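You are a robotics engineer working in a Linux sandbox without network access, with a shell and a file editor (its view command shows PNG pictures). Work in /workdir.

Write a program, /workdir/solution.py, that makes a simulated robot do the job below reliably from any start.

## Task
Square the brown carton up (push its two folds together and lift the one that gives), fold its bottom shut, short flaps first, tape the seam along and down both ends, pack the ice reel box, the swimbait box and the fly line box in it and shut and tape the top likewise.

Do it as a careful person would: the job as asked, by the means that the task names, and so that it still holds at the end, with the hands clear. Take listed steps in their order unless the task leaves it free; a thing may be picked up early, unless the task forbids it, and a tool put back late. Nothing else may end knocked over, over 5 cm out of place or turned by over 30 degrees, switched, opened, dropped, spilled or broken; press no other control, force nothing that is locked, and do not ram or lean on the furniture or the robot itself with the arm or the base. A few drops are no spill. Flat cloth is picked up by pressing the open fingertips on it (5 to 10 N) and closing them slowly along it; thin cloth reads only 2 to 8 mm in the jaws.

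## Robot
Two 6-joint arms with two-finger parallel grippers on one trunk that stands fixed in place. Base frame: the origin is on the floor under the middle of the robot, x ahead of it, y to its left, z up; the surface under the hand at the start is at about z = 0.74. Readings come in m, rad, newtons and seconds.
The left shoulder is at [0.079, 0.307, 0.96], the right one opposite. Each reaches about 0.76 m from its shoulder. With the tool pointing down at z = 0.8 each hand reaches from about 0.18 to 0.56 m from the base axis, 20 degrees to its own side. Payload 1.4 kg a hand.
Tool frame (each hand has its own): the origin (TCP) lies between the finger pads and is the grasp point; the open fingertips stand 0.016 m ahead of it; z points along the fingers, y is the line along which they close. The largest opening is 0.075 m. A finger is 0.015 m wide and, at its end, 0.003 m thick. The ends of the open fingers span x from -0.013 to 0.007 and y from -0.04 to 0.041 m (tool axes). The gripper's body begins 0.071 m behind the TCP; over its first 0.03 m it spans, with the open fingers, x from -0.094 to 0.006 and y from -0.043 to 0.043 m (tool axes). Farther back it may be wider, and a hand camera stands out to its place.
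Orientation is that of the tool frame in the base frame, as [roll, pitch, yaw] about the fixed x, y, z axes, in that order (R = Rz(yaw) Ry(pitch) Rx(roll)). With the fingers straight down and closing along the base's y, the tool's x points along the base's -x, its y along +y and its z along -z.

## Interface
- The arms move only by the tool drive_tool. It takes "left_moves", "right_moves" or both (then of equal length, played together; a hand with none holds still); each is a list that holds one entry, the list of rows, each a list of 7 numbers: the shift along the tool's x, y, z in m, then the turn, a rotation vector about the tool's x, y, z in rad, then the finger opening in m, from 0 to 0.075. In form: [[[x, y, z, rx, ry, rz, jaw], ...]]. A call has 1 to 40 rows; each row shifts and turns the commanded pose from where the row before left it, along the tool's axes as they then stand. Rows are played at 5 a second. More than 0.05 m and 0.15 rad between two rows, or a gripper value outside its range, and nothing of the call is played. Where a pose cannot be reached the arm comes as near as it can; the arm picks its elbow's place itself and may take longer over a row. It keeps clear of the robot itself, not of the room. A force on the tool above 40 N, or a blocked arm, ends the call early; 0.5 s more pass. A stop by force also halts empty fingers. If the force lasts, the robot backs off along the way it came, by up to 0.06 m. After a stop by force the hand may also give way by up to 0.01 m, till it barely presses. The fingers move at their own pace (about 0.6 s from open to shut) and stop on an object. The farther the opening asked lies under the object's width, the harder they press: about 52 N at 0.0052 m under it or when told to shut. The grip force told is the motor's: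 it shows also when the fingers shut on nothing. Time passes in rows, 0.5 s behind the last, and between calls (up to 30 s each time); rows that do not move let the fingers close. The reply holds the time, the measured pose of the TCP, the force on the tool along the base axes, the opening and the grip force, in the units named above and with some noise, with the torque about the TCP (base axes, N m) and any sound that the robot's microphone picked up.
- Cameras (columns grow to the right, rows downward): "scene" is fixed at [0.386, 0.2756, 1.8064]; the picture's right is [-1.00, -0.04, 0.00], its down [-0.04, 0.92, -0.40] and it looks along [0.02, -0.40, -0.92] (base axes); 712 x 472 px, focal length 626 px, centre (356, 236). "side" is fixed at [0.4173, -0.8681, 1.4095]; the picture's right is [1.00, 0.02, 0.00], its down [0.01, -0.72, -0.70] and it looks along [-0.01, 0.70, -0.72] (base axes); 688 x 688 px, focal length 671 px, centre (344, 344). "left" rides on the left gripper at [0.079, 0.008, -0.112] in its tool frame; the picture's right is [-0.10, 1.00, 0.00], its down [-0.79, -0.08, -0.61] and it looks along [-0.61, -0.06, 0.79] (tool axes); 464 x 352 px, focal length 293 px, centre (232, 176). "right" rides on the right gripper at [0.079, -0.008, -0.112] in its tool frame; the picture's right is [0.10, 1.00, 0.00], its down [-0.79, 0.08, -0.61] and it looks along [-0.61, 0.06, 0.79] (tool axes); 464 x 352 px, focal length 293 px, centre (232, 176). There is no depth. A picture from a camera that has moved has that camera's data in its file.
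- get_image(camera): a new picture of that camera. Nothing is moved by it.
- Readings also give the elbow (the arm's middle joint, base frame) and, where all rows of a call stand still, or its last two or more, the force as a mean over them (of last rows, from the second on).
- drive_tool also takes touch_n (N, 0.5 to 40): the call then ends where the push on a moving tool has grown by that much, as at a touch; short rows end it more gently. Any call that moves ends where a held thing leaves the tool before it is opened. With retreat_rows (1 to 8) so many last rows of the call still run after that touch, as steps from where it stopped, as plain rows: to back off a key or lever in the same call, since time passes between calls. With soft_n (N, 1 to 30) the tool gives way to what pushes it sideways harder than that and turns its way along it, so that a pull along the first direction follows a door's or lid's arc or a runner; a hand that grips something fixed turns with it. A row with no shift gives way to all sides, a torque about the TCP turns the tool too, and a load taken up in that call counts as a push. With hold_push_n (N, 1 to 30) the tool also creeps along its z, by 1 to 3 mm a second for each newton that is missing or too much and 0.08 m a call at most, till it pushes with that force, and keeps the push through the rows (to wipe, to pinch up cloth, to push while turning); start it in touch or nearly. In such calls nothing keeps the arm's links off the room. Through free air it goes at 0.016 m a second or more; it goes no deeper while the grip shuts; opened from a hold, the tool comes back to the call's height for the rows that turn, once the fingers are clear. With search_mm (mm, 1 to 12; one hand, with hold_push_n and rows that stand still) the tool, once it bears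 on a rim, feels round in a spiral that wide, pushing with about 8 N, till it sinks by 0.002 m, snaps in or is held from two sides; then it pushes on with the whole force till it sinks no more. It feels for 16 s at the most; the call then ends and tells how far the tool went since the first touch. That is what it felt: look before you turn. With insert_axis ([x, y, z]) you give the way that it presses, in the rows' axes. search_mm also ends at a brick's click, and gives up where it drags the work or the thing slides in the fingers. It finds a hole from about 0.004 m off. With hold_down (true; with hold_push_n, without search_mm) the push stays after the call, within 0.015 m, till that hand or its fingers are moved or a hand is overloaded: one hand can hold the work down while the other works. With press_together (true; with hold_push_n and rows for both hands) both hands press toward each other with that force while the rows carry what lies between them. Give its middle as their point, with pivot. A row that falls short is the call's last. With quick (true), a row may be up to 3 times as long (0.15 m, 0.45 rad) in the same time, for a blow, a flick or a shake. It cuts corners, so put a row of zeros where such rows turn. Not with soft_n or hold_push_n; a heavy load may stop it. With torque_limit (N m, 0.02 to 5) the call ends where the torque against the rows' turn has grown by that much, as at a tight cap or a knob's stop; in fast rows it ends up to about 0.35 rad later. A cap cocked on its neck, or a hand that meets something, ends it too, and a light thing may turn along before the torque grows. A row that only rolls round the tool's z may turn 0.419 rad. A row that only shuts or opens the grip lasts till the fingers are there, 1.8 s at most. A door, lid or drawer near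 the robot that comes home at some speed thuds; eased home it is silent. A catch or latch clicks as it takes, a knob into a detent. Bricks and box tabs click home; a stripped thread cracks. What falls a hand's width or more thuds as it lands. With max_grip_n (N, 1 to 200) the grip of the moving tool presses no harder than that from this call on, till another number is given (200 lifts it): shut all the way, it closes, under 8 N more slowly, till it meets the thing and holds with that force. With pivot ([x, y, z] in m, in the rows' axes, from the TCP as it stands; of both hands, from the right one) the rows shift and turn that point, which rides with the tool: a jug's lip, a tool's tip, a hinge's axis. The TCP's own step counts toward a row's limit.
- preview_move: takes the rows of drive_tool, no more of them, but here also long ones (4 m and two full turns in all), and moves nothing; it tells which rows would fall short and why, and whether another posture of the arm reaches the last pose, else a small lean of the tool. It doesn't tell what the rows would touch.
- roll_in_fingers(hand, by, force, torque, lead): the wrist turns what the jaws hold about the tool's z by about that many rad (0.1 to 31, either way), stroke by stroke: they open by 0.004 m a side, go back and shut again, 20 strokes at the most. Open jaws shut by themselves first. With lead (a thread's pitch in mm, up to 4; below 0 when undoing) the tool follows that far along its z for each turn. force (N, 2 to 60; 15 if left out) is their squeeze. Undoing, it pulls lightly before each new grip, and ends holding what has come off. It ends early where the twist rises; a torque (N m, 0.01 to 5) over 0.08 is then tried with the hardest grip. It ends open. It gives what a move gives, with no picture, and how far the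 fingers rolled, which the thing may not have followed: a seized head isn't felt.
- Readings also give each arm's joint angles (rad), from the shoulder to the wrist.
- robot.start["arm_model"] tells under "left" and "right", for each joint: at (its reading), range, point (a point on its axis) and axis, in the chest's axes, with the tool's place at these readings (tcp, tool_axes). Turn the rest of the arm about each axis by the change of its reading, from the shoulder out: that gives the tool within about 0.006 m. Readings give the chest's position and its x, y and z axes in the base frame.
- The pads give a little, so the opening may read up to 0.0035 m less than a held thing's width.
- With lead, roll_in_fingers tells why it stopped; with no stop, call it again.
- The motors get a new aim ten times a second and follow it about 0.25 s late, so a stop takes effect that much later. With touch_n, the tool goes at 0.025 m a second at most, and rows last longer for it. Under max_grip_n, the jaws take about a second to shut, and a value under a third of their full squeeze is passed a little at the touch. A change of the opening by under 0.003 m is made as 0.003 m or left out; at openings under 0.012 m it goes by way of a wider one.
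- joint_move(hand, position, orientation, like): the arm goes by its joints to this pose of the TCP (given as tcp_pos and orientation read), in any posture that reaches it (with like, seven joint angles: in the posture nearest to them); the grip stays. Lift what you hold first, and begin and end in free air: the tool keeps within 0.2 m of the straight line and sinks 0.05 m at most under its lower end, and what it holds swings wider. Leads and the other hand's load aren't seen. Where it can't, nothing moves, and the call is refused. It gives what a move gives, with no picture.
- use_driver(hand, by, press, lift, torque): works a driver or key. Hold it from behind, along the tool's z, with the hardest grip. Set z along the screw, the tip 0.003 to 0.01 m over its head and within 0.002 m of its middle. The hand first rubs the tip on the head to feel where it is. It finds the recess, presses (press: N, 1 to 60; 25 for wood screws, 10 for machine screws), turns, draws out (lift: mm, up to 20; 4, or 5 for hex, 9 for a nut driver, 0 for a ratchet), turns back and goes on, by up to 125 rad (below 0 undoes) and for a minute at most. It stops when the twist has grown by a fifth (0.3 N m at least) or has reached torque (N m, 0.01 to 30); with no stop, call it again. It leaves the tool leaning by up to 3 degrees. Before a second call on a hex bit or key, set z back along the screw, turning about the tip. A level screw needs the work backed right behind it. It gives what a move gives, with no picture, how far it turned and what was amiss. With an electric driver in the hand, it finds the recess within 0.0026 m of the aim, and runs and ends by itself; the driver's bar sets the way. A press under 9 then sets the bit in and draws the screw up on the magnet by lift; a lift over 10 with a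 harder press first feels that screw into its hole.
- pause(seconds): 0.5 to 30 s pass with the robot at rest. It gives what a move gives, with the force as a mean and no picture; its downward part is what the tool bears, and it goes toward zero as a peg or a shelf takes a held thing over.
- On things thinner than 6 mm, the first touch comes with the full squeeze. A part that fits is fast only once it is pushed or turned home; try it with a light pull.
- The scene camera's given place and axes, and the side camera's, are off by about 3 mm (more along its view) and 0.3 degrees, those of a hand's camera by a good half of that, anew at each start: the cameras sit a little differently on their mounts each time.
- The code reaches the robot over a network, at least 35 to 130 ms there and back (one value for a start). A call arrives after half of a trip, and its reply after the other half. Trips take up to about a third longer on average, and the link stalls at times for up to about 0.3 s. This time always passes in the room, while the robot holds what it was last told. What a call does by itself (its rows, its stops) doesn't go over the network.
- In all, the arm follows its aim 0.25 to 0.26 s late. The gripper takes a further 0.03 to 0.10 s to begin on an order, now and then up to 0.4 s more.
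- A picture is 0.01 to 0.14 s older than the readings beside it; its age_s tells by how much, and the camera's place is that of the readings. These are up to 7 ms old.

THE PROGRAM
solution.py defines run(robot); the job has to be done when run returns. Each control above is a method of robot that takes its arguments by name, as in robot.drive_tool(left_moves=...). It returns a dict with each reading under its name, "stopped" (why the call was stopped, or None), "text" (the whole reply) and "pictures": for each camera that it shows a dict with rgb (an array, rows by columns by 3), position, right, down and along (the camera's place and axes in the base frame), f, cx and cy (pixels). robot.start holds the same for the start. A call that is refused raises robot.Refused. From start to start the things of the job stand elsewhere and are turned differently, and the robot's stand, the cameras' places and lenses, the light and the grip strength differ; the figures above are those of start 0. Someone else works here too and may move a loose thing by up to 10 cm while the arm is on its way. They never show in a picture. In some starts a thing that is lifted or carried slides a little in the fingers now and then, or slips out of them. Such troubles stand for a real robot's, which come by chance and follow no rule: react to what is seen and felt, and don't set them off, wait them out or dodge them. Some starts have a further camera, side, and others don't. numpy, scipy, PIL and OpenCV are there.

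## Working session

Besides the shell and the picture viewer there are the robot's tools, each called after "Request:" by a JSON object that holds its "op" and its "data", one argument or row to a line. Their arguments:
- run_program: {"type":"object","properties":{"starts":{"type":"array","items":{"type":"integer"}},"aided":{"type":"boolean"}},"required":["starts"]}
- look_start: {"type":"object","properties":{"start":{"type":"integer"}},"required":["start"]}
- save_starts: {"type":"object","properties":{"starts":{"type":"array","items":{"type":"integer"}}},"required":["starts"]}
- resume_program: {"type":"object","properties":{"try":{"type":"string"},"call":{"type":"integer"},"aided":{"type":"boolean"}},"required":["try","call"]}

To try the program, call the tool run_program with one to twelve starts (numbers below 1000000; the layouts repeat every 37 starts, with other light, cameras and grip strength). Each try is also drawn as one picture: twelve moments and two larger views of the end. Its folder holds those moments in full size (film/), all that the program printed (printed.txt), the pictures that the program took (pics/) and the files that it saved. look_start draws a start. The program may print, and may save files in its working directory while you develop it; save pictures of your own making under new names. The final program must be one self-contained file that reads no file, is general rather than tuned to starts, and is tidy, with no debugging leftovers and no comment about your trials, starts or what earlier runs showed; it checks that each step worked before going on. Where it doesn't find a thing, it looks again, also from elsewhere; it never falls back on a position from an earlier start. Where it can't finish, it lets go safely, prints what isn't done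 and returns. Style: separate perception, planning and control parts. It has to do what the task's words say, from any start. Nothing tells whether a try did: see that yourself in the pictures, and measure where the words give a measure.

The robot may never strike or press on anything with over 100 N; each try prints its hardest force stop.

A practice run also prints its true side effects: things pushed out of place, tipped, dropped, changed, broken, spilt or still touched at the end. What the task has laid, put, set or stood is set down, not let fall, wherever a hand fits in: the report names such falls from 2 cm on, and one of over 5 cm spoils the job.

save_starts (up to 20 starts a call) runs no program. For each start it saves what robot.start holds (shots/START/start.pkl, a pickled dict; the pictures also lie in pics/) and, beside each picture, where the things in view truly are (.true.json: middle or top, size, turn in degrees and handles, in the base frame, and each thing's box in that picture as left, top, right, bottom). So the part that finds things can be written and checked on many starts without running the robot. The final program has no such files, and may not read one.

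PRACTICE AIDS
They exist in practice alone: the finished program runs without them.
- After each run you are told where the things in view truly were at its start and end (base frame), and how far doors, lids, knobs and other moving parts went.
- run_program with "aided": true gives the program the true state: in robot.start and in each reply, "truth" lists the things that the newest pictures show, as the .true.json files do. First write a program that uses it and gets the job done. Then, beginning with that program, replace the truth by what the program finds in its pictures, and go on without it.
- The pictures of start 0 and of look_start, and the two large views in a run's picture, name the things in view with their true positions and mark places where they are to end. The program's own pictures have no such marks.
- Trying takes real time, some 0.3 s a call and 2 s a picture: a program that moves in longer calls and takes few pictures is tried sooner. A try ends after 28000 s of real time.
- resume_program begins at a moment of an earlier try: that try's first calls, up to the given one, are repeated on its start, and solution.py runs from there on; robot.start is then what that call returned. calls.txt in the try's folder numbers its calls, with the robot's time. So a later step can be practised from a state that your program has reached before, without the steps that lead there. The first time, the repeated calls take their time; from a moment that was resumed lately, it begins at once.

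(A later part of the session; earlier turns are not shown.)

View /workdir/v/sc0.jpg

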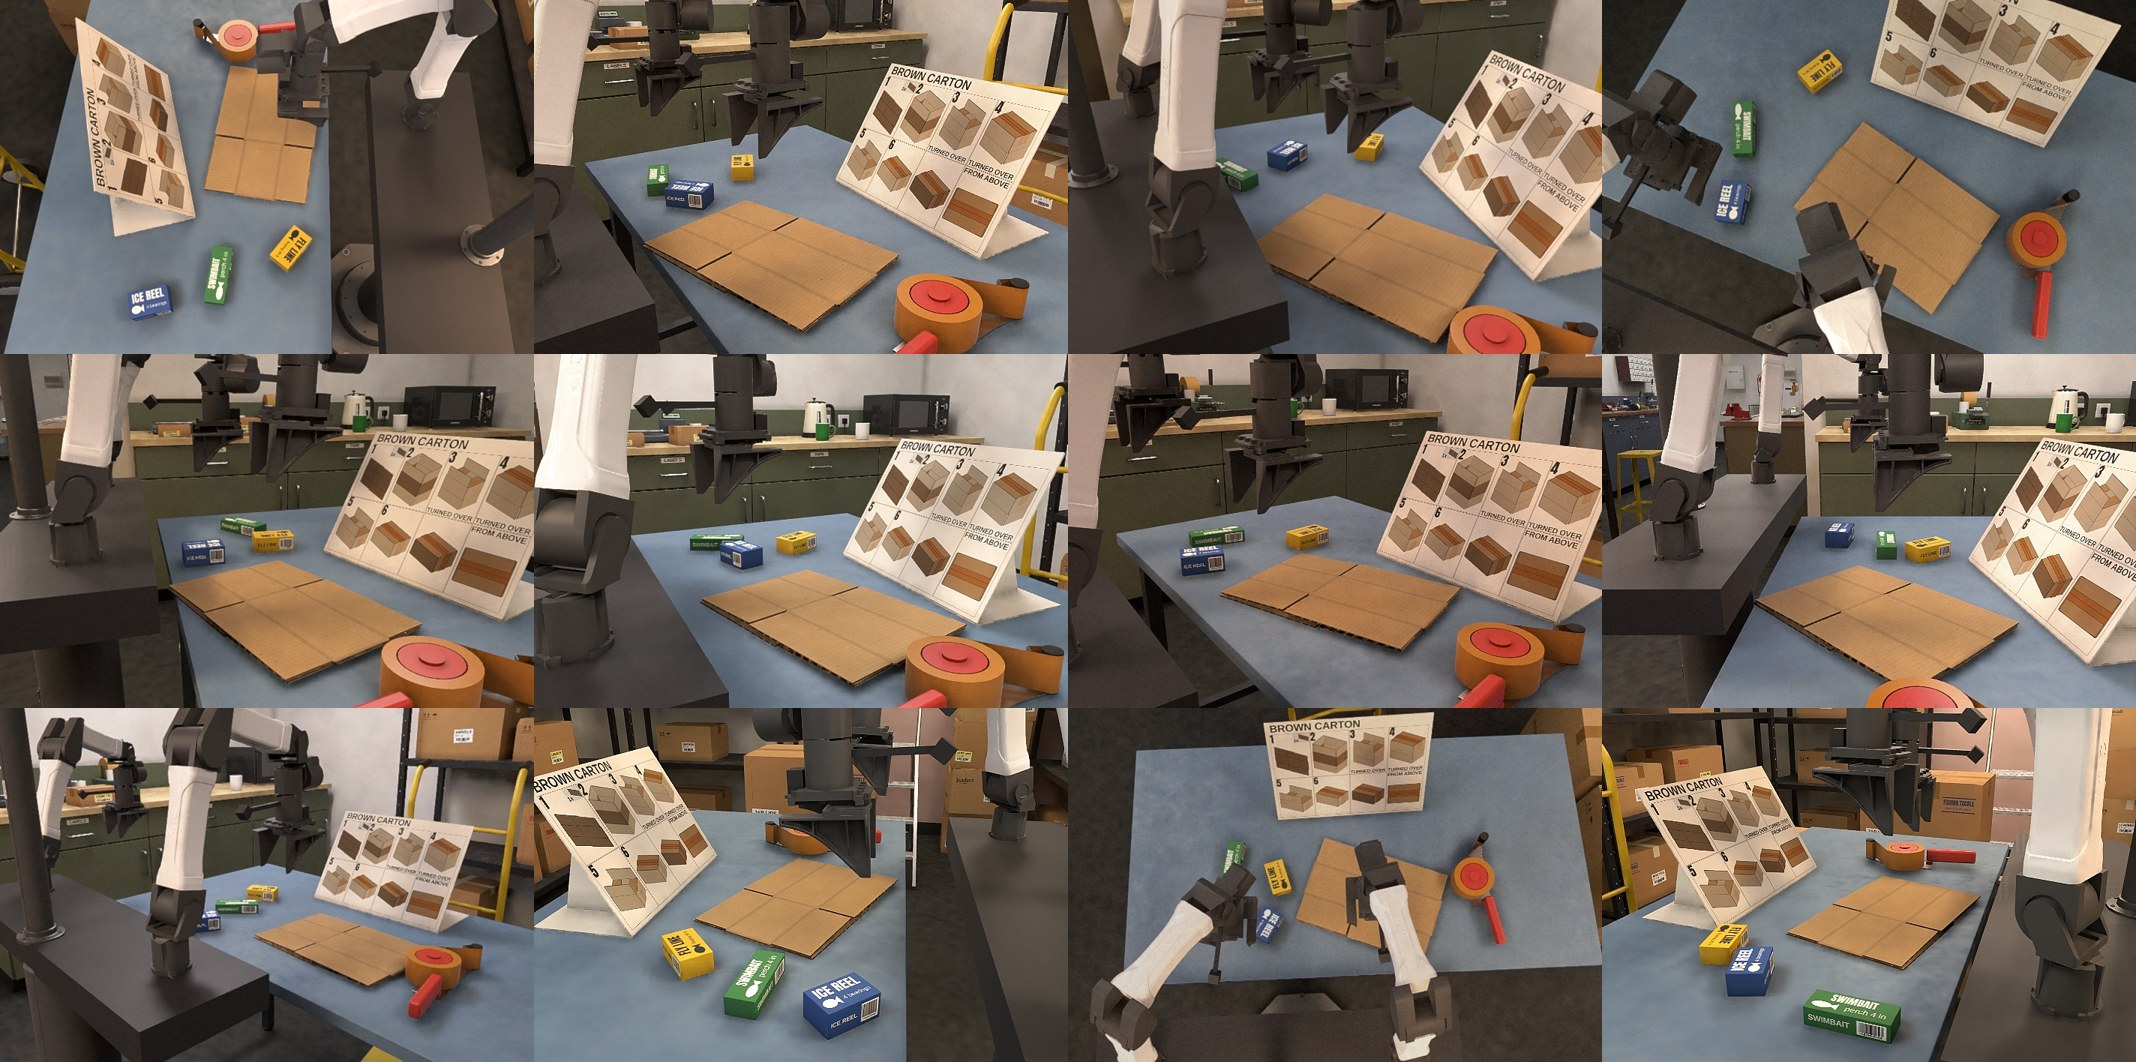

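View /workdir/v/side0.jpg

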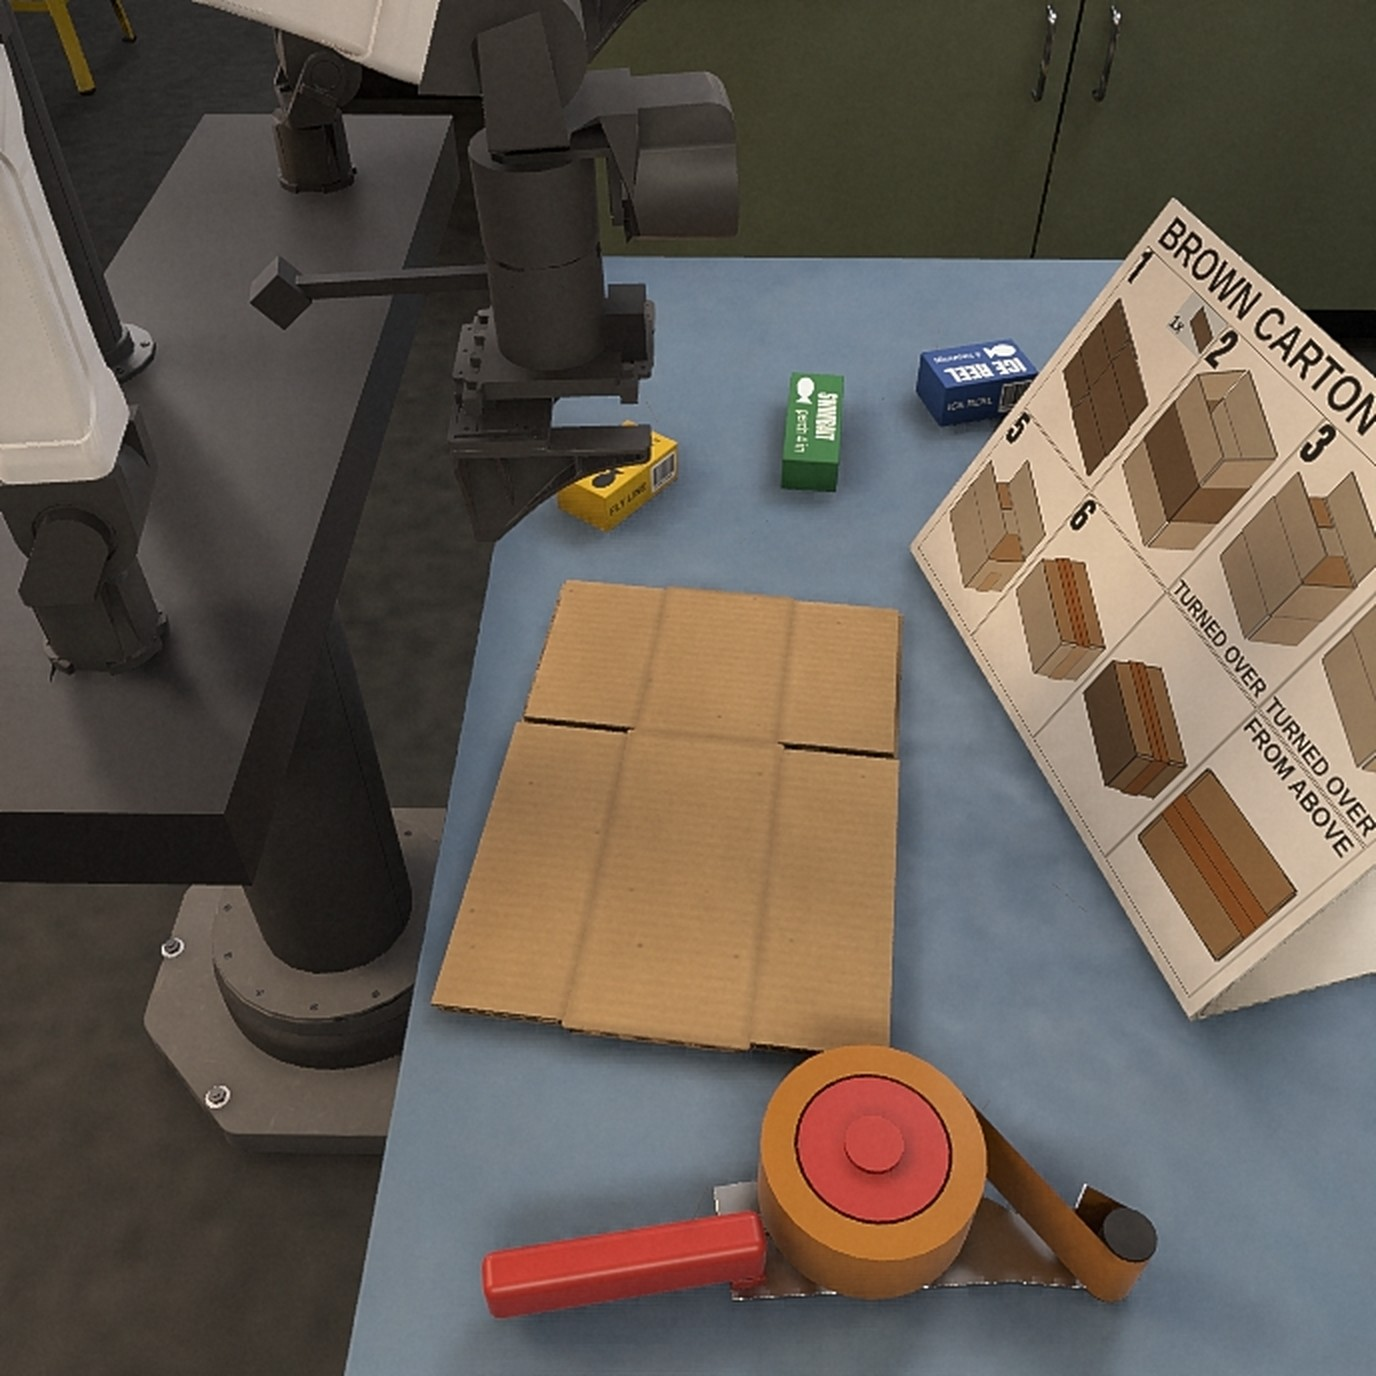

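```bash
cd /workdir; cat > dev/sum2.py <<'E'
import json,pickle,glob,os
import numpy as np
for s in range(37):
    T={}
    for f in glob.glob(f'shots/{s}/pics/*.true.json'):
        for t in json.load(open(f))['things']: T[t['name']]=t
    st=pickle.load(open(f'shots/{s}/start.pkl','rb'))
    p=st['pictures']
    g=T.get('red tape gun')
    if g: g={k:v for k,v in g.items() if k not in('name','box')}
    print(s,np.round(p['scene']['position'],2),int(p['scene']['f']),np.round(p['side']['position'],2),np.round(st['right_tcp_pos'],2),np.round(st['left_tcp_pos'],2),st['chest position'][2],g if g else '')
E
python3 dev/sum2.py
python3 -c "
from PIL import Image
im=Image.new('RGB',(400*5,400*3))
for i in range(15):
    im.paste(Image.open(f'shots/{i+1}/pics/000_side.png').resize((400,400)),(400*(i%5),400*(i//5)))
im.save(f'v/sd.jpg',quality=88)
"
```

```text
0 [0.39 0.28 1.81] 625 [ 0.42 -0.87  1.41] [ 0.29 -0.26  0.95] [0.3  0.4  0.95] 0.96 
1 [ 0.05 -0.87  1.16] 648 [ 1.04 -0.04  1.52] [ 0.37 -0.25  0.95] [0.33 0.08 0.95] 0.96 
2 [ 0.03 -0.85  1.25] 648 [0.99 0.13 1.35] [ 0.33 -0.21  0.95] [0.27 0.02 0.95] 0.9601 
3 [ 0.29 -0.11  1.74] 624 [ 0.2  -0.81  1.74] [ 0.27 -0.06  0.98] [0.35 0.27 0.95] 0.96 
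4 [ 0.15 -0.96  1.07] 608 [-0.27 -1.36  1.75] [ 0.33 -0.32  0.98] [0.27 0.01 0.95] 0.96 
5 [ 0.07 -0.76  1.07] 648 [1.02 0.13 1.49] [ 0.27 -0.04  0.95] [0.36 0.24 0.95] 0.9601 
6 [ 0.04 -0.8   1.13] 648 [0.08 0.62 1.38] [ 0.36 -0.16  0.95] [0.26 0.08 1.02] 0.96 
7 [ 0.34 -0.97  1.09] 617 [ 0.03 -1.28  2.03] [ 0.36 -0.31  0.95] [0.31 0.38 0.95] 0.9599 {'centre': [0.364, -0.596, 0.769], 'size': [0.307, 0.125, 0.058], 'yaw': 10.0, 'tilt': 0, 'foot_top_z': [0.74, 0.798], 'handles': [[0.275, -0.629, 0.769]]}
8 [-0.34 -0.96  1.23] 648 [0.1  0.68 1.97] [ 0.36 -0.25  0.98] [0.36 0.47 0.95] 0.96 {'centre': [0.514, -0.546, 0.769], 'size': [0.307, 0.125, 0.058], 'yaw': 10.0, 'tilt': 0, 'foot_top_z': [0.74, 0.798], 'handles': [[0.425, -0.579, 0.769]]}
9 [0.29 0.71 1.15] 648 [ 0.17 -0.56  1.53] [ 0.31 -0.12  0.99] [0.31 0.12 0.95] 0.9602 
10 [ 0.18 -0.14  2.07] 648 [-0.14 -1.    1.49] [ 0.36 -0.23  0.95] [0.32 0.09 0.95] 0.96 {'centre': [0.464, -0.546, 0.769], 'size': [0.307, 0.125, 0.058], 'yaw': 10.0, 'tilt': 0, 'foot_top_z': [0.74, 0.798], 'handles': [[0.375, -0.579, 0.769]]}
11 [0.1  0.77 1.14] 640 [ 0.11 -0.58  1.49] [ 0.32 -0.1   0.95] [0.28 0.18 1.01] 0.9599 
12 [-0.16 -0.73  1.19] 581 [-0.38 -1.17  1.89] [ 0.36 -0.36  0.95] [0.3  0.39 1.  ] 0.96 {'centre': [0.514, -0.596, 0.769], 'size': [0.307, 0.125, 0.058], 'yaw': 10.0, 'tilt': 0, 'foot_top_z': [0.74, 0.798], 'handles': [[0.425, -0.629, 0.769]]}
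13 [ 0.07 -0.88  1.17] 645 [ 1.01 -0.02  1.38] [ 0.36 -0.17  0.95] [0.31 0.12 0.97] 0.96 
14 [-0.05  0.06  2.02] 648 [ 0.33 -0.66  1.45] [ 0.31 -0.11  0.95] [0.36 0.17 0.95] 0.9599 
15 [0.33 0.19 1.83] 567 [ 0.25 -0.65  1.45] [ 0.32 -0.08  0.95] [0.24 0.48 1.  ] 0.9601 {'centre': [0.414, -0.446, 0.769], 'size': [0.307, 0.125, 0.058], 'yaw': 10.0, 'tilt': 0, 'foot_top_z': [0.74, 0.798], 'handles': [[0.325, -0.479, 0.769]]}
16 [ 0.01 -1.15  1.16] 648 [ 0.34 -0.72  1.47] [ 0.35 -0.18  0.95] [0.27 0.45 0.99] 0.9599 
17 [ 0.12 -0.9   1.09] 625 [1.15 0.17 1.81] [ 0.35 -0.18  0.95] [0.32 0.09 0.95] 0.9599 
18 [0.1  1.11 1.24] 648 [0.94 0.07 1.55] [ 0.27 -0.04  0.99] [0.32 0.29 0.99] 0.96 
19 [ 0.08 -0.66  1.07] 648 [ 0.27 -0.77  1.75] [ 0.27 -0.06  0.97] [0.34 0.21 0.95] 0.9599 
20 [0.27 0.34 1.7 ] 553 [-0.1   1.17  1.92] [ 0.27 -0.06  0.95] [0.32 0.23 0.95] 0.96 {'centre': [0.414, -0.396, 0.769], 'size': [0.307, 0.125, 0.058], 'yaw': 10.0, 'tilt': 0, 'foot_top_z': [0.74, 0.798], 'handles': [[0.325, -0.429, 0.769]]}
21 [ 0.03 -0.87  1.24] 648 [ 0.06 -1.41  1.89] [ 0.32 -0.23  0.95] [0.37 0.46 0.95] 0.9601 {'centre': [0.464, -0.546, 0.769], 'size': [0.307, 0.125, 0.058], 'yaw': 10.0, 'tilt': 0, 'foot_top_z': [0.74, 0.798], 'handles': [[0.375, -0.579, 0.769]]}
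22 [ 0.02 -0.74  1.26] 648 [0.81 0.35 1.61] [ 0.36 -0.16  0.95] [0.37 0.22 0.95] 0.96 
23 [-0.11  0.93  1.39] 648 [ 0.08 -0.85  1.76] [ 0.32 -0.1   0.95] [0.3  0.16 0.99] 0.9599 
24 [ 0.66 -0.01  1.77] 524 [-0.13  0.45  1.93] [ 0.31 -0.13  1.  ] [0.29 0.17 1.  ] 0.9599 {'centre': [0.464, -0.446, 0.769], 'size': [0.307, 0.125, 0.058], 'yaw': 10.0, 'tilt': 0, 'foot_top_z': [0.74, 0.798], 'handles': [[0.375, -0.479, 0.769]]}
25 [ 0.12 -0.02  1.71] 460 [0.18 0.64 1.34] [ 0.36 -0.17  0.95] [0.3  0.14 1.  ] 0.9598 {'centre': [0.414, -0.496, 0.769], 'size': [0.307, 0.125, 0.058], 'yaw': 10.0, 'tilt': 0, 'foot_top_z': [0.74, 0.798], 'handles': [[0.325, -0.529, 0.769]]}
26 [0.07 0.65 1.17] 605 [ 0.12 -0.72  1.48] [ 0.32 -0.24  1.02] [0.32 0.09 0.95] 0.9599 
27 [ 0.06 -0.86  1.21] 648 [ 0.73 -0.67  1.42] [ 0.33 -0.21  0.98] [0.32 0.08 0.95] 0.9602 
28 [0.03 0.1  1.73] 561 [0.87 0.29 1.56] [ 0.27 -0.03  0.95] [0.31 0.25 0.95] 0.9601 {'centre': [0.414, -0.396, 0.769], 'size': [0.307, 0.125, 0.058], 'yaw': 10.0, 'tilt': 0, 'foot_top_z': [0.74, 0.798], 'handles': [[0.325, -0.429, 0.769]]}
29 [ 0.05 -0.75  1.26] 648 [-0.11 -1.55  2.34] [ 0.33 -0.22  0.95] [0.36 0.48 0.95] 0.9601 
30 [ 0.04 -1.14  1.35] 648 [0.86 0.4  1.4 ] [ 0.36 -0.17  0.95] [0.27 0.06 1.  ] 0.96 
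31 [ 0.5  -0.06  2.05] 648 [0.19 0.77 1.56] [ 0.31 -0.25  0.99] [ 0.27 -0.01  0.95] 0.9602 {'centre': [0.364, -0.596, 0.769], 'size': [0.307, 0.125, 0.058], 'yaw': 10.0, 'tilt': 0, 'foot_top_z': [0.74, 0.798], 'handles': [[0.275, -0.629, 0.769]]}
32 [ 0.08 -0.94  1.21] 586 [0.15 0.54 1.69] [ 0.32 -0.23  0.98] [0.3  0.4  0.95] 0.96 
33 [-0.05 -0.67  1.22] 648 [0.2  0.56 1.67] [ 0.26 -0.08  1.  ] [0.32 0.53 0.95] 0.96 
34 [ 0.1  -0.81  1.23] 622 [-0.22  0.44  1.44] [ 0.28 -0.18  1.01] [0.36 0.48 0.95] 0.9599 
35 [-0.12 -0.76  1.12] 648 [ 0.11 -1.09  1.61] [ 0.38 -0.29  0.95] [0.27 0.06 1.01] 0.9601 {'centre': [0.464, -0.596, 0.769], 'size': [0.307, 0.125, 0.058], 'yaw': 10.0, 'tilt': 0, 'foot_top_z': [0.74, 0.798], 'handles': [[0.375, -0.629, 0.769]]}
36 [ 0.   -0.74  1.07] 648 [ 0.23 -0.86  1.76] [ 0.32 -0.11  0.95] [0.35 0.18 0.95] 0.96 
```

View /workdir/v/sd.jpg

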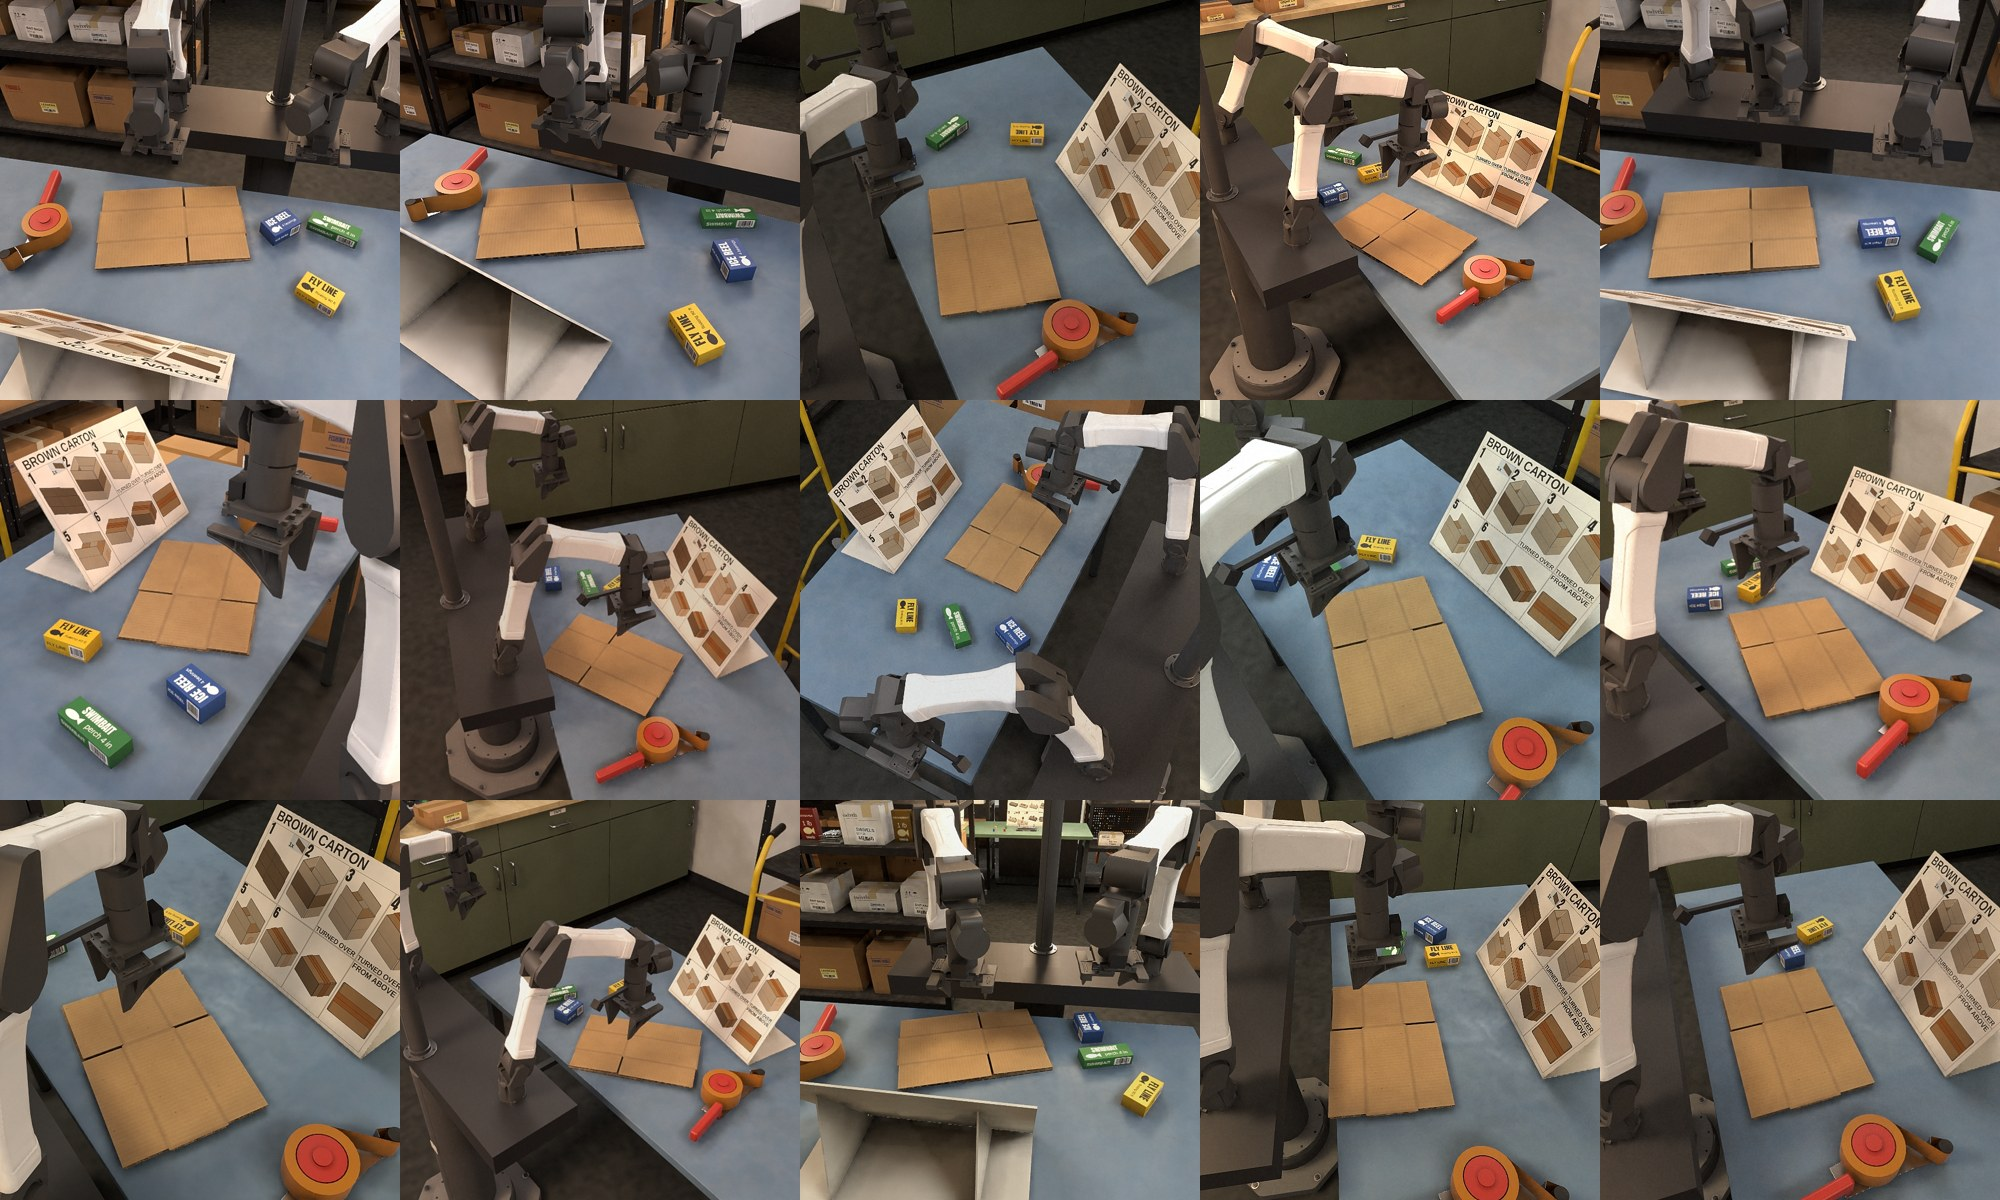

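```bash
cd /workdir
cat > solution.py <<'E'
import numpy as np, os, time
from scipy.spatial.transform import Rotation as Ro
def pose(r,h):
    return np.array(r[h+'_tcp_pos']), Ro.from_euler('xyz',r[h+'_orientation']).as_matrix()
def rows(p0,R0,p1,R1,jaw):
    rv=Ro.from_matrix(R0.T@R1).as_rotvec()
    n=int(max(np.linalg.norm(p1-p0)/0.03,np.linalg.norm(rv)/0.12))+1
    out=[];R=R0
    for i in range(n):
        out.append([*(R.T@(p1-p0)/n),*(rv/n),jaw]);R=R@Ro.from_rotvec(rv/n).as_matrix()
    return [[[float(x) for x in o] for o in out]]
def run(robot):
    print('cwd',os.getcwd(),os.listdir('.'))
    r=robot.start
    p,R=pose(r,'right')
    D=np.diag([-1.,1,-1])
    for tp,yaw,pitch in [((0.36,-0.55,0.93),0,0),((0.42,-0.56,0.86),0,0),((0.47,-0.52,0.85),-1.2,0),((0.47,-0.47,0.80),-1.57,-0.3),((0.47,-0.66,0.82),1.3,-0.2),((0.40,-0.3,1.0),0,-0.3)]:
        R1=Ro.from_euler('yz',[pitch,yaw]).as_matrix()@D
        t=time.time()
        print(robot.preview_move(right_moves=rows(p,R,np.array(tp),R1,0.075))['text'])
        r=robot.drive_tool(right_moves=rows(p,R,np.array(tp),R1,0.075))
        p,R=np.array(tp),R1
        print(tp,time.time()-t,list(r.keys()),list(r['pictures']));print(r['text'])
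        t=time.time();r=robot.get_image(camera='right');print('img',time.time()-t)
        print([x for x in r.get('truth',[]) if 'tape' in x['name']])
    robot.get_image(camera='side')
E
```

```text
(no output)
```

Request:
{"op": "run_program", "data": {
  "starts": [0],
  "aided": true
}}

```text
start 0: the program ran to its end; ended at 17 s after 19 calls; force stops 0; side effects: none; picture: runs/003_start0/film.png
truly, at the start (base frame, m): brown carton middle [0.421, -0.241, 0.742], turned -97.0 degrees; ice reel box middle [0.646, 0.127, 0.76], turned -164.0 degrees; brown carton inside top [0.376, -0.236, 0.818], turned -97.0 degrees; swimbait box middle [0.503, 0.061, 0.755], turned -95.0 degrees; fly line box middle [0.344, -0.005, 0.757], turned 53.0 degrees; brown carton front bottom flap middle [0.332, -0.231, 0.742], turned to 0.0 degrees (shut 90.0, open 0.0); brown carton left bottom flap middle [0.34, -0.196, 0.748], turned to 0.0 degrees (shut 90.0, open 0.0); brown carton back bottom flap middle [0.315, -0.38, 0.751], turned to 0.0 degrees (shut 90.0, open 0.0); brown carton left wall middle [0.425, -0.206, 0.748], turned to 2.0 degrees (shut 90.0, open 0.0); brown carton right bottom flap middle [0.314, -0.415, 0.744], turned to -0.0 degrees (shut 90.0, open 0.0); brown carton back wall middle [0.403, -0.39, 0.751], turned to 178.0 degrees (shut 90.0, open 0.0); brown carton right wall middle [0.399, -0.425, 0.744], turned to 2.0 degrees (shut 90.0, open 0.0); brown carton left top flap middle [0.509, -0.216, 0.748], turned to 0.0 degrees (shut 90.0, open 0.0); brown carton front top flap middle [0.509, -0.252, 0.742], turned to 0.0 degrees (shut 90.0, open 0.0); brown carton back top flap middle [0.491, -0.401, 0.751], turned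 to 0.0 degrees (shut 90.0, open 0.0); brown carton right top flap middle [0.483, -0.435, 0.744], turned to -0.0 degrees (shut 90.0, open 0.0)
truly, at the end (base frame, m): brown carton middle [0.421, -0.241, 0.742], turned -97.0 degrees; ice reel box middle [0.646, 0.127, 0.76], turned -164.0 degrees; brown carton inside top [0.376, -0.236, 0.818], turned -97.0 degrees; swimbait box middle [0.503, 0.061, 0.755], turned -95.0 degrees; fly line box middle [0.344, -0.005, 0.757], turned 53.0 degrees; brown carton left top flap middle [0.509, -0.216, 0.748], turned to 0.0 degrees (shut 90.0, open 0.0); brown carton front top flap middle [0.509, -0.252, 0.742], turned to 0.0 degrees (shut 90.0, open 0.0); carton leaflet middle [0.721, -0.251, 0.873], turned -74.0 degrees; brown carton left wall middle [0.425, -0.206, 0.748], turned to 2.0 degrees (shut 90.0, open 0.0); brown carton back top flap middle [0.491, -0.401, 0.751], turned to 0.0 degrees (shut 90.0, open 0.0); brown carton back wall middle [0.403, -0.39, 0.751], turned to 178.0 degrees (shut 90.0, open 0.0); brown carton right top flap middle [0.483, -0.435, 0.744], turned to -0.0 degrees (shut 90.0, open 0.0); brown carton left bottom flap middle [0.34, -0.196, 0.748], turned to 0.0 degrees (shut 90.0, open 0.0); brown carton front bottom flap middle [0.332, -0.231, 0.742], turned to 0.0 degrees (shut 90.0, open 0.0); brown carton right wall middle [0.399, -0.425, 0.744], turned to 2.0 degrees (shut 90.0, open 0.0); brown carton back bottom flap middle [0.315, -0.38, 0.751], turned to 0.0 degrees (shut 90.0, open 0.0)
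truly, parts that move: brown carton front bottom flap turns from 90 (shut) to 0 (open) degrees: 0 at the start, 0 to 0 on the way, 0 at the end; brown carton left bottom flap turns from 90 (shut) to 0 (open) degrees: 0 at the start, 0 to 0 on the way, 0 at the end; brown carton back bottom flap turns from 90 (shut) to 0 (open) degrees: 0 at the start, 0 to 0 on the way, 0 at the end; brown carton left wall turns from 90 (shut) to 0 (open) degrees: 2 at the start, 2 to 2 on the way, 2 at the end; brown carton right bottom flap turns from 90 (shut) to 0 (open) degrees: -0 at the start, -0 to -0 on the way, -0 at the end; brown carton back wall turns from 90 (shut) to 0 (open) degrees: 178 at the start, 178 to 178 on the way, 178 at the end; brown carton right wall turns from 90 (shut) to 0 (open) degrees: 2 at the start, 2 to 2 on the way, 2 at the end; brown carton left top flap turns from 90 (shut) to 0 (open) degrees: 0 at the start, 0 to 0 on the way, 0 at the end
tion', 'chest axes', 'truth', 'pictures'] []
clock: 13.8
left_tcp_pos: [0.2975, 0.3991, 0.9502]
left_orientation: [3.136, -0.003, -3.138]
left_contact_force: [-0.6, 1.5, -0.6]
left_moment: [0.0, 0.01, 0.0]
left_finger_gap: 0.0749
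left_gripper_force: 0.0
left_joint angles: [-0.335, 0.11, 0.0, 1.829, 1.204, 1.578, -0.332]
left_elbow: [0.106, 0.316, 1.222]
right_tcp_pos: [0.4704, -0.6373, 0.818]
right_orientation: [-3.117, 0.202, -2.177]
right_contact_force: [-0.9, 0.9, 0.4]
right_moment: [-0.03, -0.01, 0.03]
right_finger_gap: 0.0749
right_gripper_force: 0.1
right_joint angles: [-0.67, 1.34, 0.0, 0.298, 1.491, 1.367, -1.632]
right_elbow: [0.2771, -0.4721, 1.0201]
right hand out of reach, approached as far as the arm can: row 22 (row 22: joint 4 at its end (1 is at the shoulder); short by 0.007 m and 0.105 rad)
right joints allow a turn about the tool's z of: [0.0, -0.349]
chest position: [-0.0001, -0.0, 0.96]
chest axes: [[1.0, 0.0, 0.0], [0.0, 1.0, 0.0], [0.0, 0.0, 1.0]]
img 0.501509428024292
[{'name': 'red tape gun', 'centre': [0.472, -0.603, 0.769], 'size': [0.307, 0.125, 0.058], 'yaw': 10.0, 'tilt': 0, 'foot_top_z': [0.74, 0.798], 'handles': [[0.384, -0.637, 0.769]]}]
every row is in reach
(0.4, -0.3, 1.0) 2.5274698734283447 ['stopped', 'text', 'clock', 'left_tcp_pos', 'left_orientation', 'left_contact_force', 'left_moment', 'left_finger_gap', 'left_gripper_force', 'left_joint angles', 'left_elbow', 'right_tcp_pos', 'right_orientation', 'right_contact_force', 'right_moment', 'right_finger_gap', 'right_gripper_force', 'right_joint angles', 'right_elbow', "right joints allow a turn about the tool's z of", 'chest position', 'chest axes', 'truth', 'pictures'] []
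clock: 17.3
left_tcp_pos: [0.2975, 0.3991, 0.9502]
left_orientation: [3.136, -0.003, -3.138]
left_contact_force: [0.4, -0.7, -0.2]
left_moment: [-0.01, -0.03, 0.02]
left_finger_gap: 0.0749
left_gripper_force: 0.1
left_joint angles: [-0.335, 0.11, 0.0, 1.829, 1.204, 1.578, -0.332]
left_elbow: [0.106, 0.316, 1.222]
right_tcp_pos: [0.5183, -0.2718, 0.996]
right_orientation: [3.131, 0.319, 2.81]
right_contact_force: [1.2, 0.0, 1.2]
right_moment: [0.02, 0.03, 0.04]
right_finger_gap: 0.0749
right_gripper_force: 0.0
right_joint angles: [0.066, 0.679, 0.0, 0.84, 1.325, 1.684, 0.38]
right_elbow: [0.2449, -0.288, 1.1661]
right joints allow a turn about the tool's z of: [1.571, -2.443]
chest position: [-0.0001, -0.0, 0.96]
chest axes: [[1.0, 0.0, 0.0], [0.0, 1.0, 0.0], [0.0, 0.0, 1.0]]
img 0.4188985824584961
[]
```

```bash
cd /workdir; ls -R runs | head -70; grep -v '^left\|^chest' runs/003_start0/printed.txt | cut -c1-250 | head -70; cat runs/003_start0/calls.txt | cut -c1-200 | head -8
```

```text
runs:
003_start0

runs/003_start0:
calls.txt
film
film.png
pics
printed.txt
solution.py

runs/003_start0/film:
00_0s.png
01_0s.png
02_7s.png
03_7s.png
04_7s.png
05_7s.png
06_14s.png
07_14s.png
08_14s.png
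09_14s.png
10_17s.png
11_17s.png

runs/003_start0/pics:
000_left.json
000_left.png
000_right.json
000_right.png
000_scene.json
000_scene.png
000_side.json
000_side.png
003_right.json
003_right.png
006_right.json
006_right.png
010_right.json
010_right.png
013_right.json
013_right.png
017_right.json
017_right.png
020_right.json
020_right.png
021_side.json
021_side.png
cwd /workdir/runs/003_start0 ['.link', 'solution.py', 'printed.txt', 'pics']
every row is in reach
(0.36, -0.55, 0.93) 1.9278359413146973 ['stopped', 'text', 'clock', 'left_tcp_pos', 'left_orientation', 'left_contact_force', 'left_moment', 'left_finger_gap', 'left_gripper_force', 'left_joint angles', 'left_elbow', 'right_tcp_pos', 'right_orientati
clock: 2.6
right_tcp_pos: [0.3608, -0.5507, 0.9309]
right_orientation: [-3.138, 0.0, 3.137]
right_contact_force: [-1.1, 1.0, -0.9]
right_moment: [-0.03, -0.01, -0.01]
right_finger_gap: 0.0749
right_gripper_force: 0.1
right_joint angles: [-0.628, 0.621, 0.0, 1.203, 1.314, 1.574, -0.621]
right_elbow: [0.2011, -0.4022, 1.1749]
right joints allow a turn about the tool's z of: [2.793, -1.396]
img 0.38829755783081055
[{'name': 'red tape gun', 'centre': [0.464, -0.596, 0.769], 'size': [0.307, 0.125, 0.058], 'yaw': 10.0, 'tilt': 0, 'foot_top_z': [0.74, 0.798], 'handles': [[0.375, -0.629, 0.769]]}]
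every row is in reach
(0.42, -0.56, 0.86) 0.9650399684906006 ['stopped', 'text', 'clock', 'left_tcp_pos', 'left_orientation', 'left_contact_force', 'left_moment', 'left_finger_gap', 'left_gripper_force', 'left_joint angles', 'left_elbow', 'right_tcp_pos', 'right_orientati
clock: 4.1
right_tcp_pos: [0.4182, -0.5617, 0.8613]
right_orientation: [-3.142, -0.006, -3.136]
right_contact_force: [-2.0, 0.7, -0.5]
right_moment: [-0.03, 0.02, 0.03]
right_finger_gap: 0.0749
right_gripper_force: 0.1
right_joint angles: [-0.576, 0.915, 0.0, 0.974, 1.257, 1.574, -0.581]
right_elbow: [0.252, -0.4252, 1.1209]
right joints allow a turn about the tool's z of: [2.618, -1.396]
img 0.38211798667907715
[{'name': 'red tape gun', 'centre': [0.464, -0.596, 0.769], 'size': [0.307, 0.125, 0.058], 'yaw': 10.0, 'tilt': 0, 'foot_top_z': [0.74, 0.798], 'handles': [[0.375, -0.629, 0.769]]}]
every row is in reach
(0.47, -0.52, 0.85) 1.9478859901428223 ['stopped', 'text', 'clock', 'left_tcp_pos', 'left_orientation', 'left_contact_force', 'left_moment', 'left_finger_gap', 'left_gripper_force', 'left_joint angles', 'left_elbow', 'right_tcp_pos', 'right_orientati
clock: 7.1
right_tcp_pos: [0.4691, -0.5207, 0.8501]
right_orientation: [-3.142, -0.002, 1.948]
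right_contact_force: [-2.0, 0.4, 1.1]
right_moment: [0.01, -0.01, 0.0]
right_finger_gap: 0.0749
right_gripper_force: 0.1
right_joint angles: [-0.552, 1.038, 0.0, 0.789, 1.318, 1.571, 0.642]
right_elbow: [0.2709, -0.4299, 1.094]
right joints allow a turn about the tool's z of: [1.396, -2.793]
img 0.5249090194702148
[{'name': 'red tape gun', 'centre': [0.464, -0.596, 0.769], 'size': [0.307, 0.125, 0.058], 'yaw': 10.0, 'tilt': 0, 'foot_top_z': [0.74, 0.798], 'handles': [[0.375, -0.629, 0.769]]}]
every row is in reach
(0.47, -0.47, 0.8) 1.01680326461792 ['stopped', 'text', 'clock', 'left_tcp_pos', 'left_orientation', 'left_contact_force', 'left_moment', 'left_finger_gap', 'left_gripper_force', 'left_joint angles', 'left_elbow', 'right_tcp_pos', 'right_orientation'
clock: 8.6
right_tcp_pos: [0.4696, -0.4689, 0.8]
right_orientation: [-3.14, 0.293, 1.58]
right_contact_force: [2.1, -1.2, -0.2]
right_moment: [0.03, 0.0, 0.05]
right_finger_gap: 0.0749
right_gripper_force: 0.0
right_joint angles: [-0.377, 0.768, 0.0, 1.471, 0.791, 1.843, 1.169]
right_elbow: [0.249, -0.375, 1.15]
right joints allow a turn about the tool's z of: [0.873, -3.316]
img 0.5679738521575928
[{'name': 'red tape gun', 'centre': [0.464, -0.596, 0.769], 'size': [0.307, 0.125, 0.058], 'yaw': 10.0, 'tilt': 0, 'foot_top_z': [0.74, 0.798], 'handles': [[0.375, -0.629, 0.769]]}]
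right hand would fall short: row 22, 23, 24 (row 22: joint 4 at its end (1 is at the shoulder); short by 0.007 m and 0.087 rad; no clear posture reaches the last pose from here; it does with the tool turned by [-0.07, -0.244, -0.052] rad about the ba
(0.47, -0.66, 0.82) 4.026153802871704 ['stopped', 'text', 'clock', 'left_tcp_pos', 'left_orientation', 'left_contact_force', 'left_moment', 'left_finger_gap', 'left_gripper_force', 'left_joint angles', 'left_elbow', 'right_tcp_pos', 'right_orientatio
clock: 13.8
right_tcp_pos: [0.4704, -0.6373, 0.818]
right_orientation: [-3.117, 0.202, -2.177]
right_contact_force: [-0.9, 0.9, 0.4]
right_moment: [-0.03, -0.01, 0.03]
right_finger_gap: 0.0749
right_gripper_force: 0.1
right_joint angles: [-0.67, 1.34, 0.0, 0.298, 1.491, 1.367, -1.632]
right_elbow: [0.2771, -0.4721, 1.0201]
right hand out of reach, approached as far as the arm can: row 22 (row 22: joint 4 at its end (1 is at the shoulder); short by 0.007 m and 0.105 rad)
right joints allow a turn about the tool's z of: [0.0, -0.349]
1 0.1 s preview_move
2 2.6 s drive_tool
3 2.7 s get_image
4 2.8 s preview_move
5 4.1 s drive_tool
6 4.2 s get_image
7 4.3 s preview_move
8 7.1 s drive_tool
```

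```bash
cd /workdir; cat > dev/mont.py <<'E'
#!/usr/bin/env python3
"""mont.py out.jpg cols width files..."""
import sys
from PIL import Image, ImageDraw
out,cols,w=sys.argv[1],int(sys.argv[2]),int(sys.argv[3]); fs=sys.argv[4:]
ims=[Image.open(f).convert('RGB') for f in fs]
ims=[i.resize((w,int(i.height*w/i.width)),Image.LANCZOS) for i in ims]
rows=[ims[i:i+cols] for i in range(0,len(ims),cols)]
H=[max(i.height for i in r) for r in rows]
im=Image.new('RGB',(w*min(cols,len(ims)),sum(H)));y=0;k=0
for r,h in zip(rows,H):
    for j,i in enumerate(r):
        im.paste(i,(j*w,y)); ImageDraw.Draw(im).text((j*w+3,y+3),fs[k].split('/')[-1],fill=(255,255,0));k+=1
    y+=h
im.save(out,quality=88)
E
chmod +x dev/mont.py; cd runs/003_start0/pics; ../../../dev/mont.py /workdir/v/a.jpg 3 660 003_right.png 006_right.png 010_right.png 013_right.png 017_right.png 020_right.png
```

```text
(no output)
```

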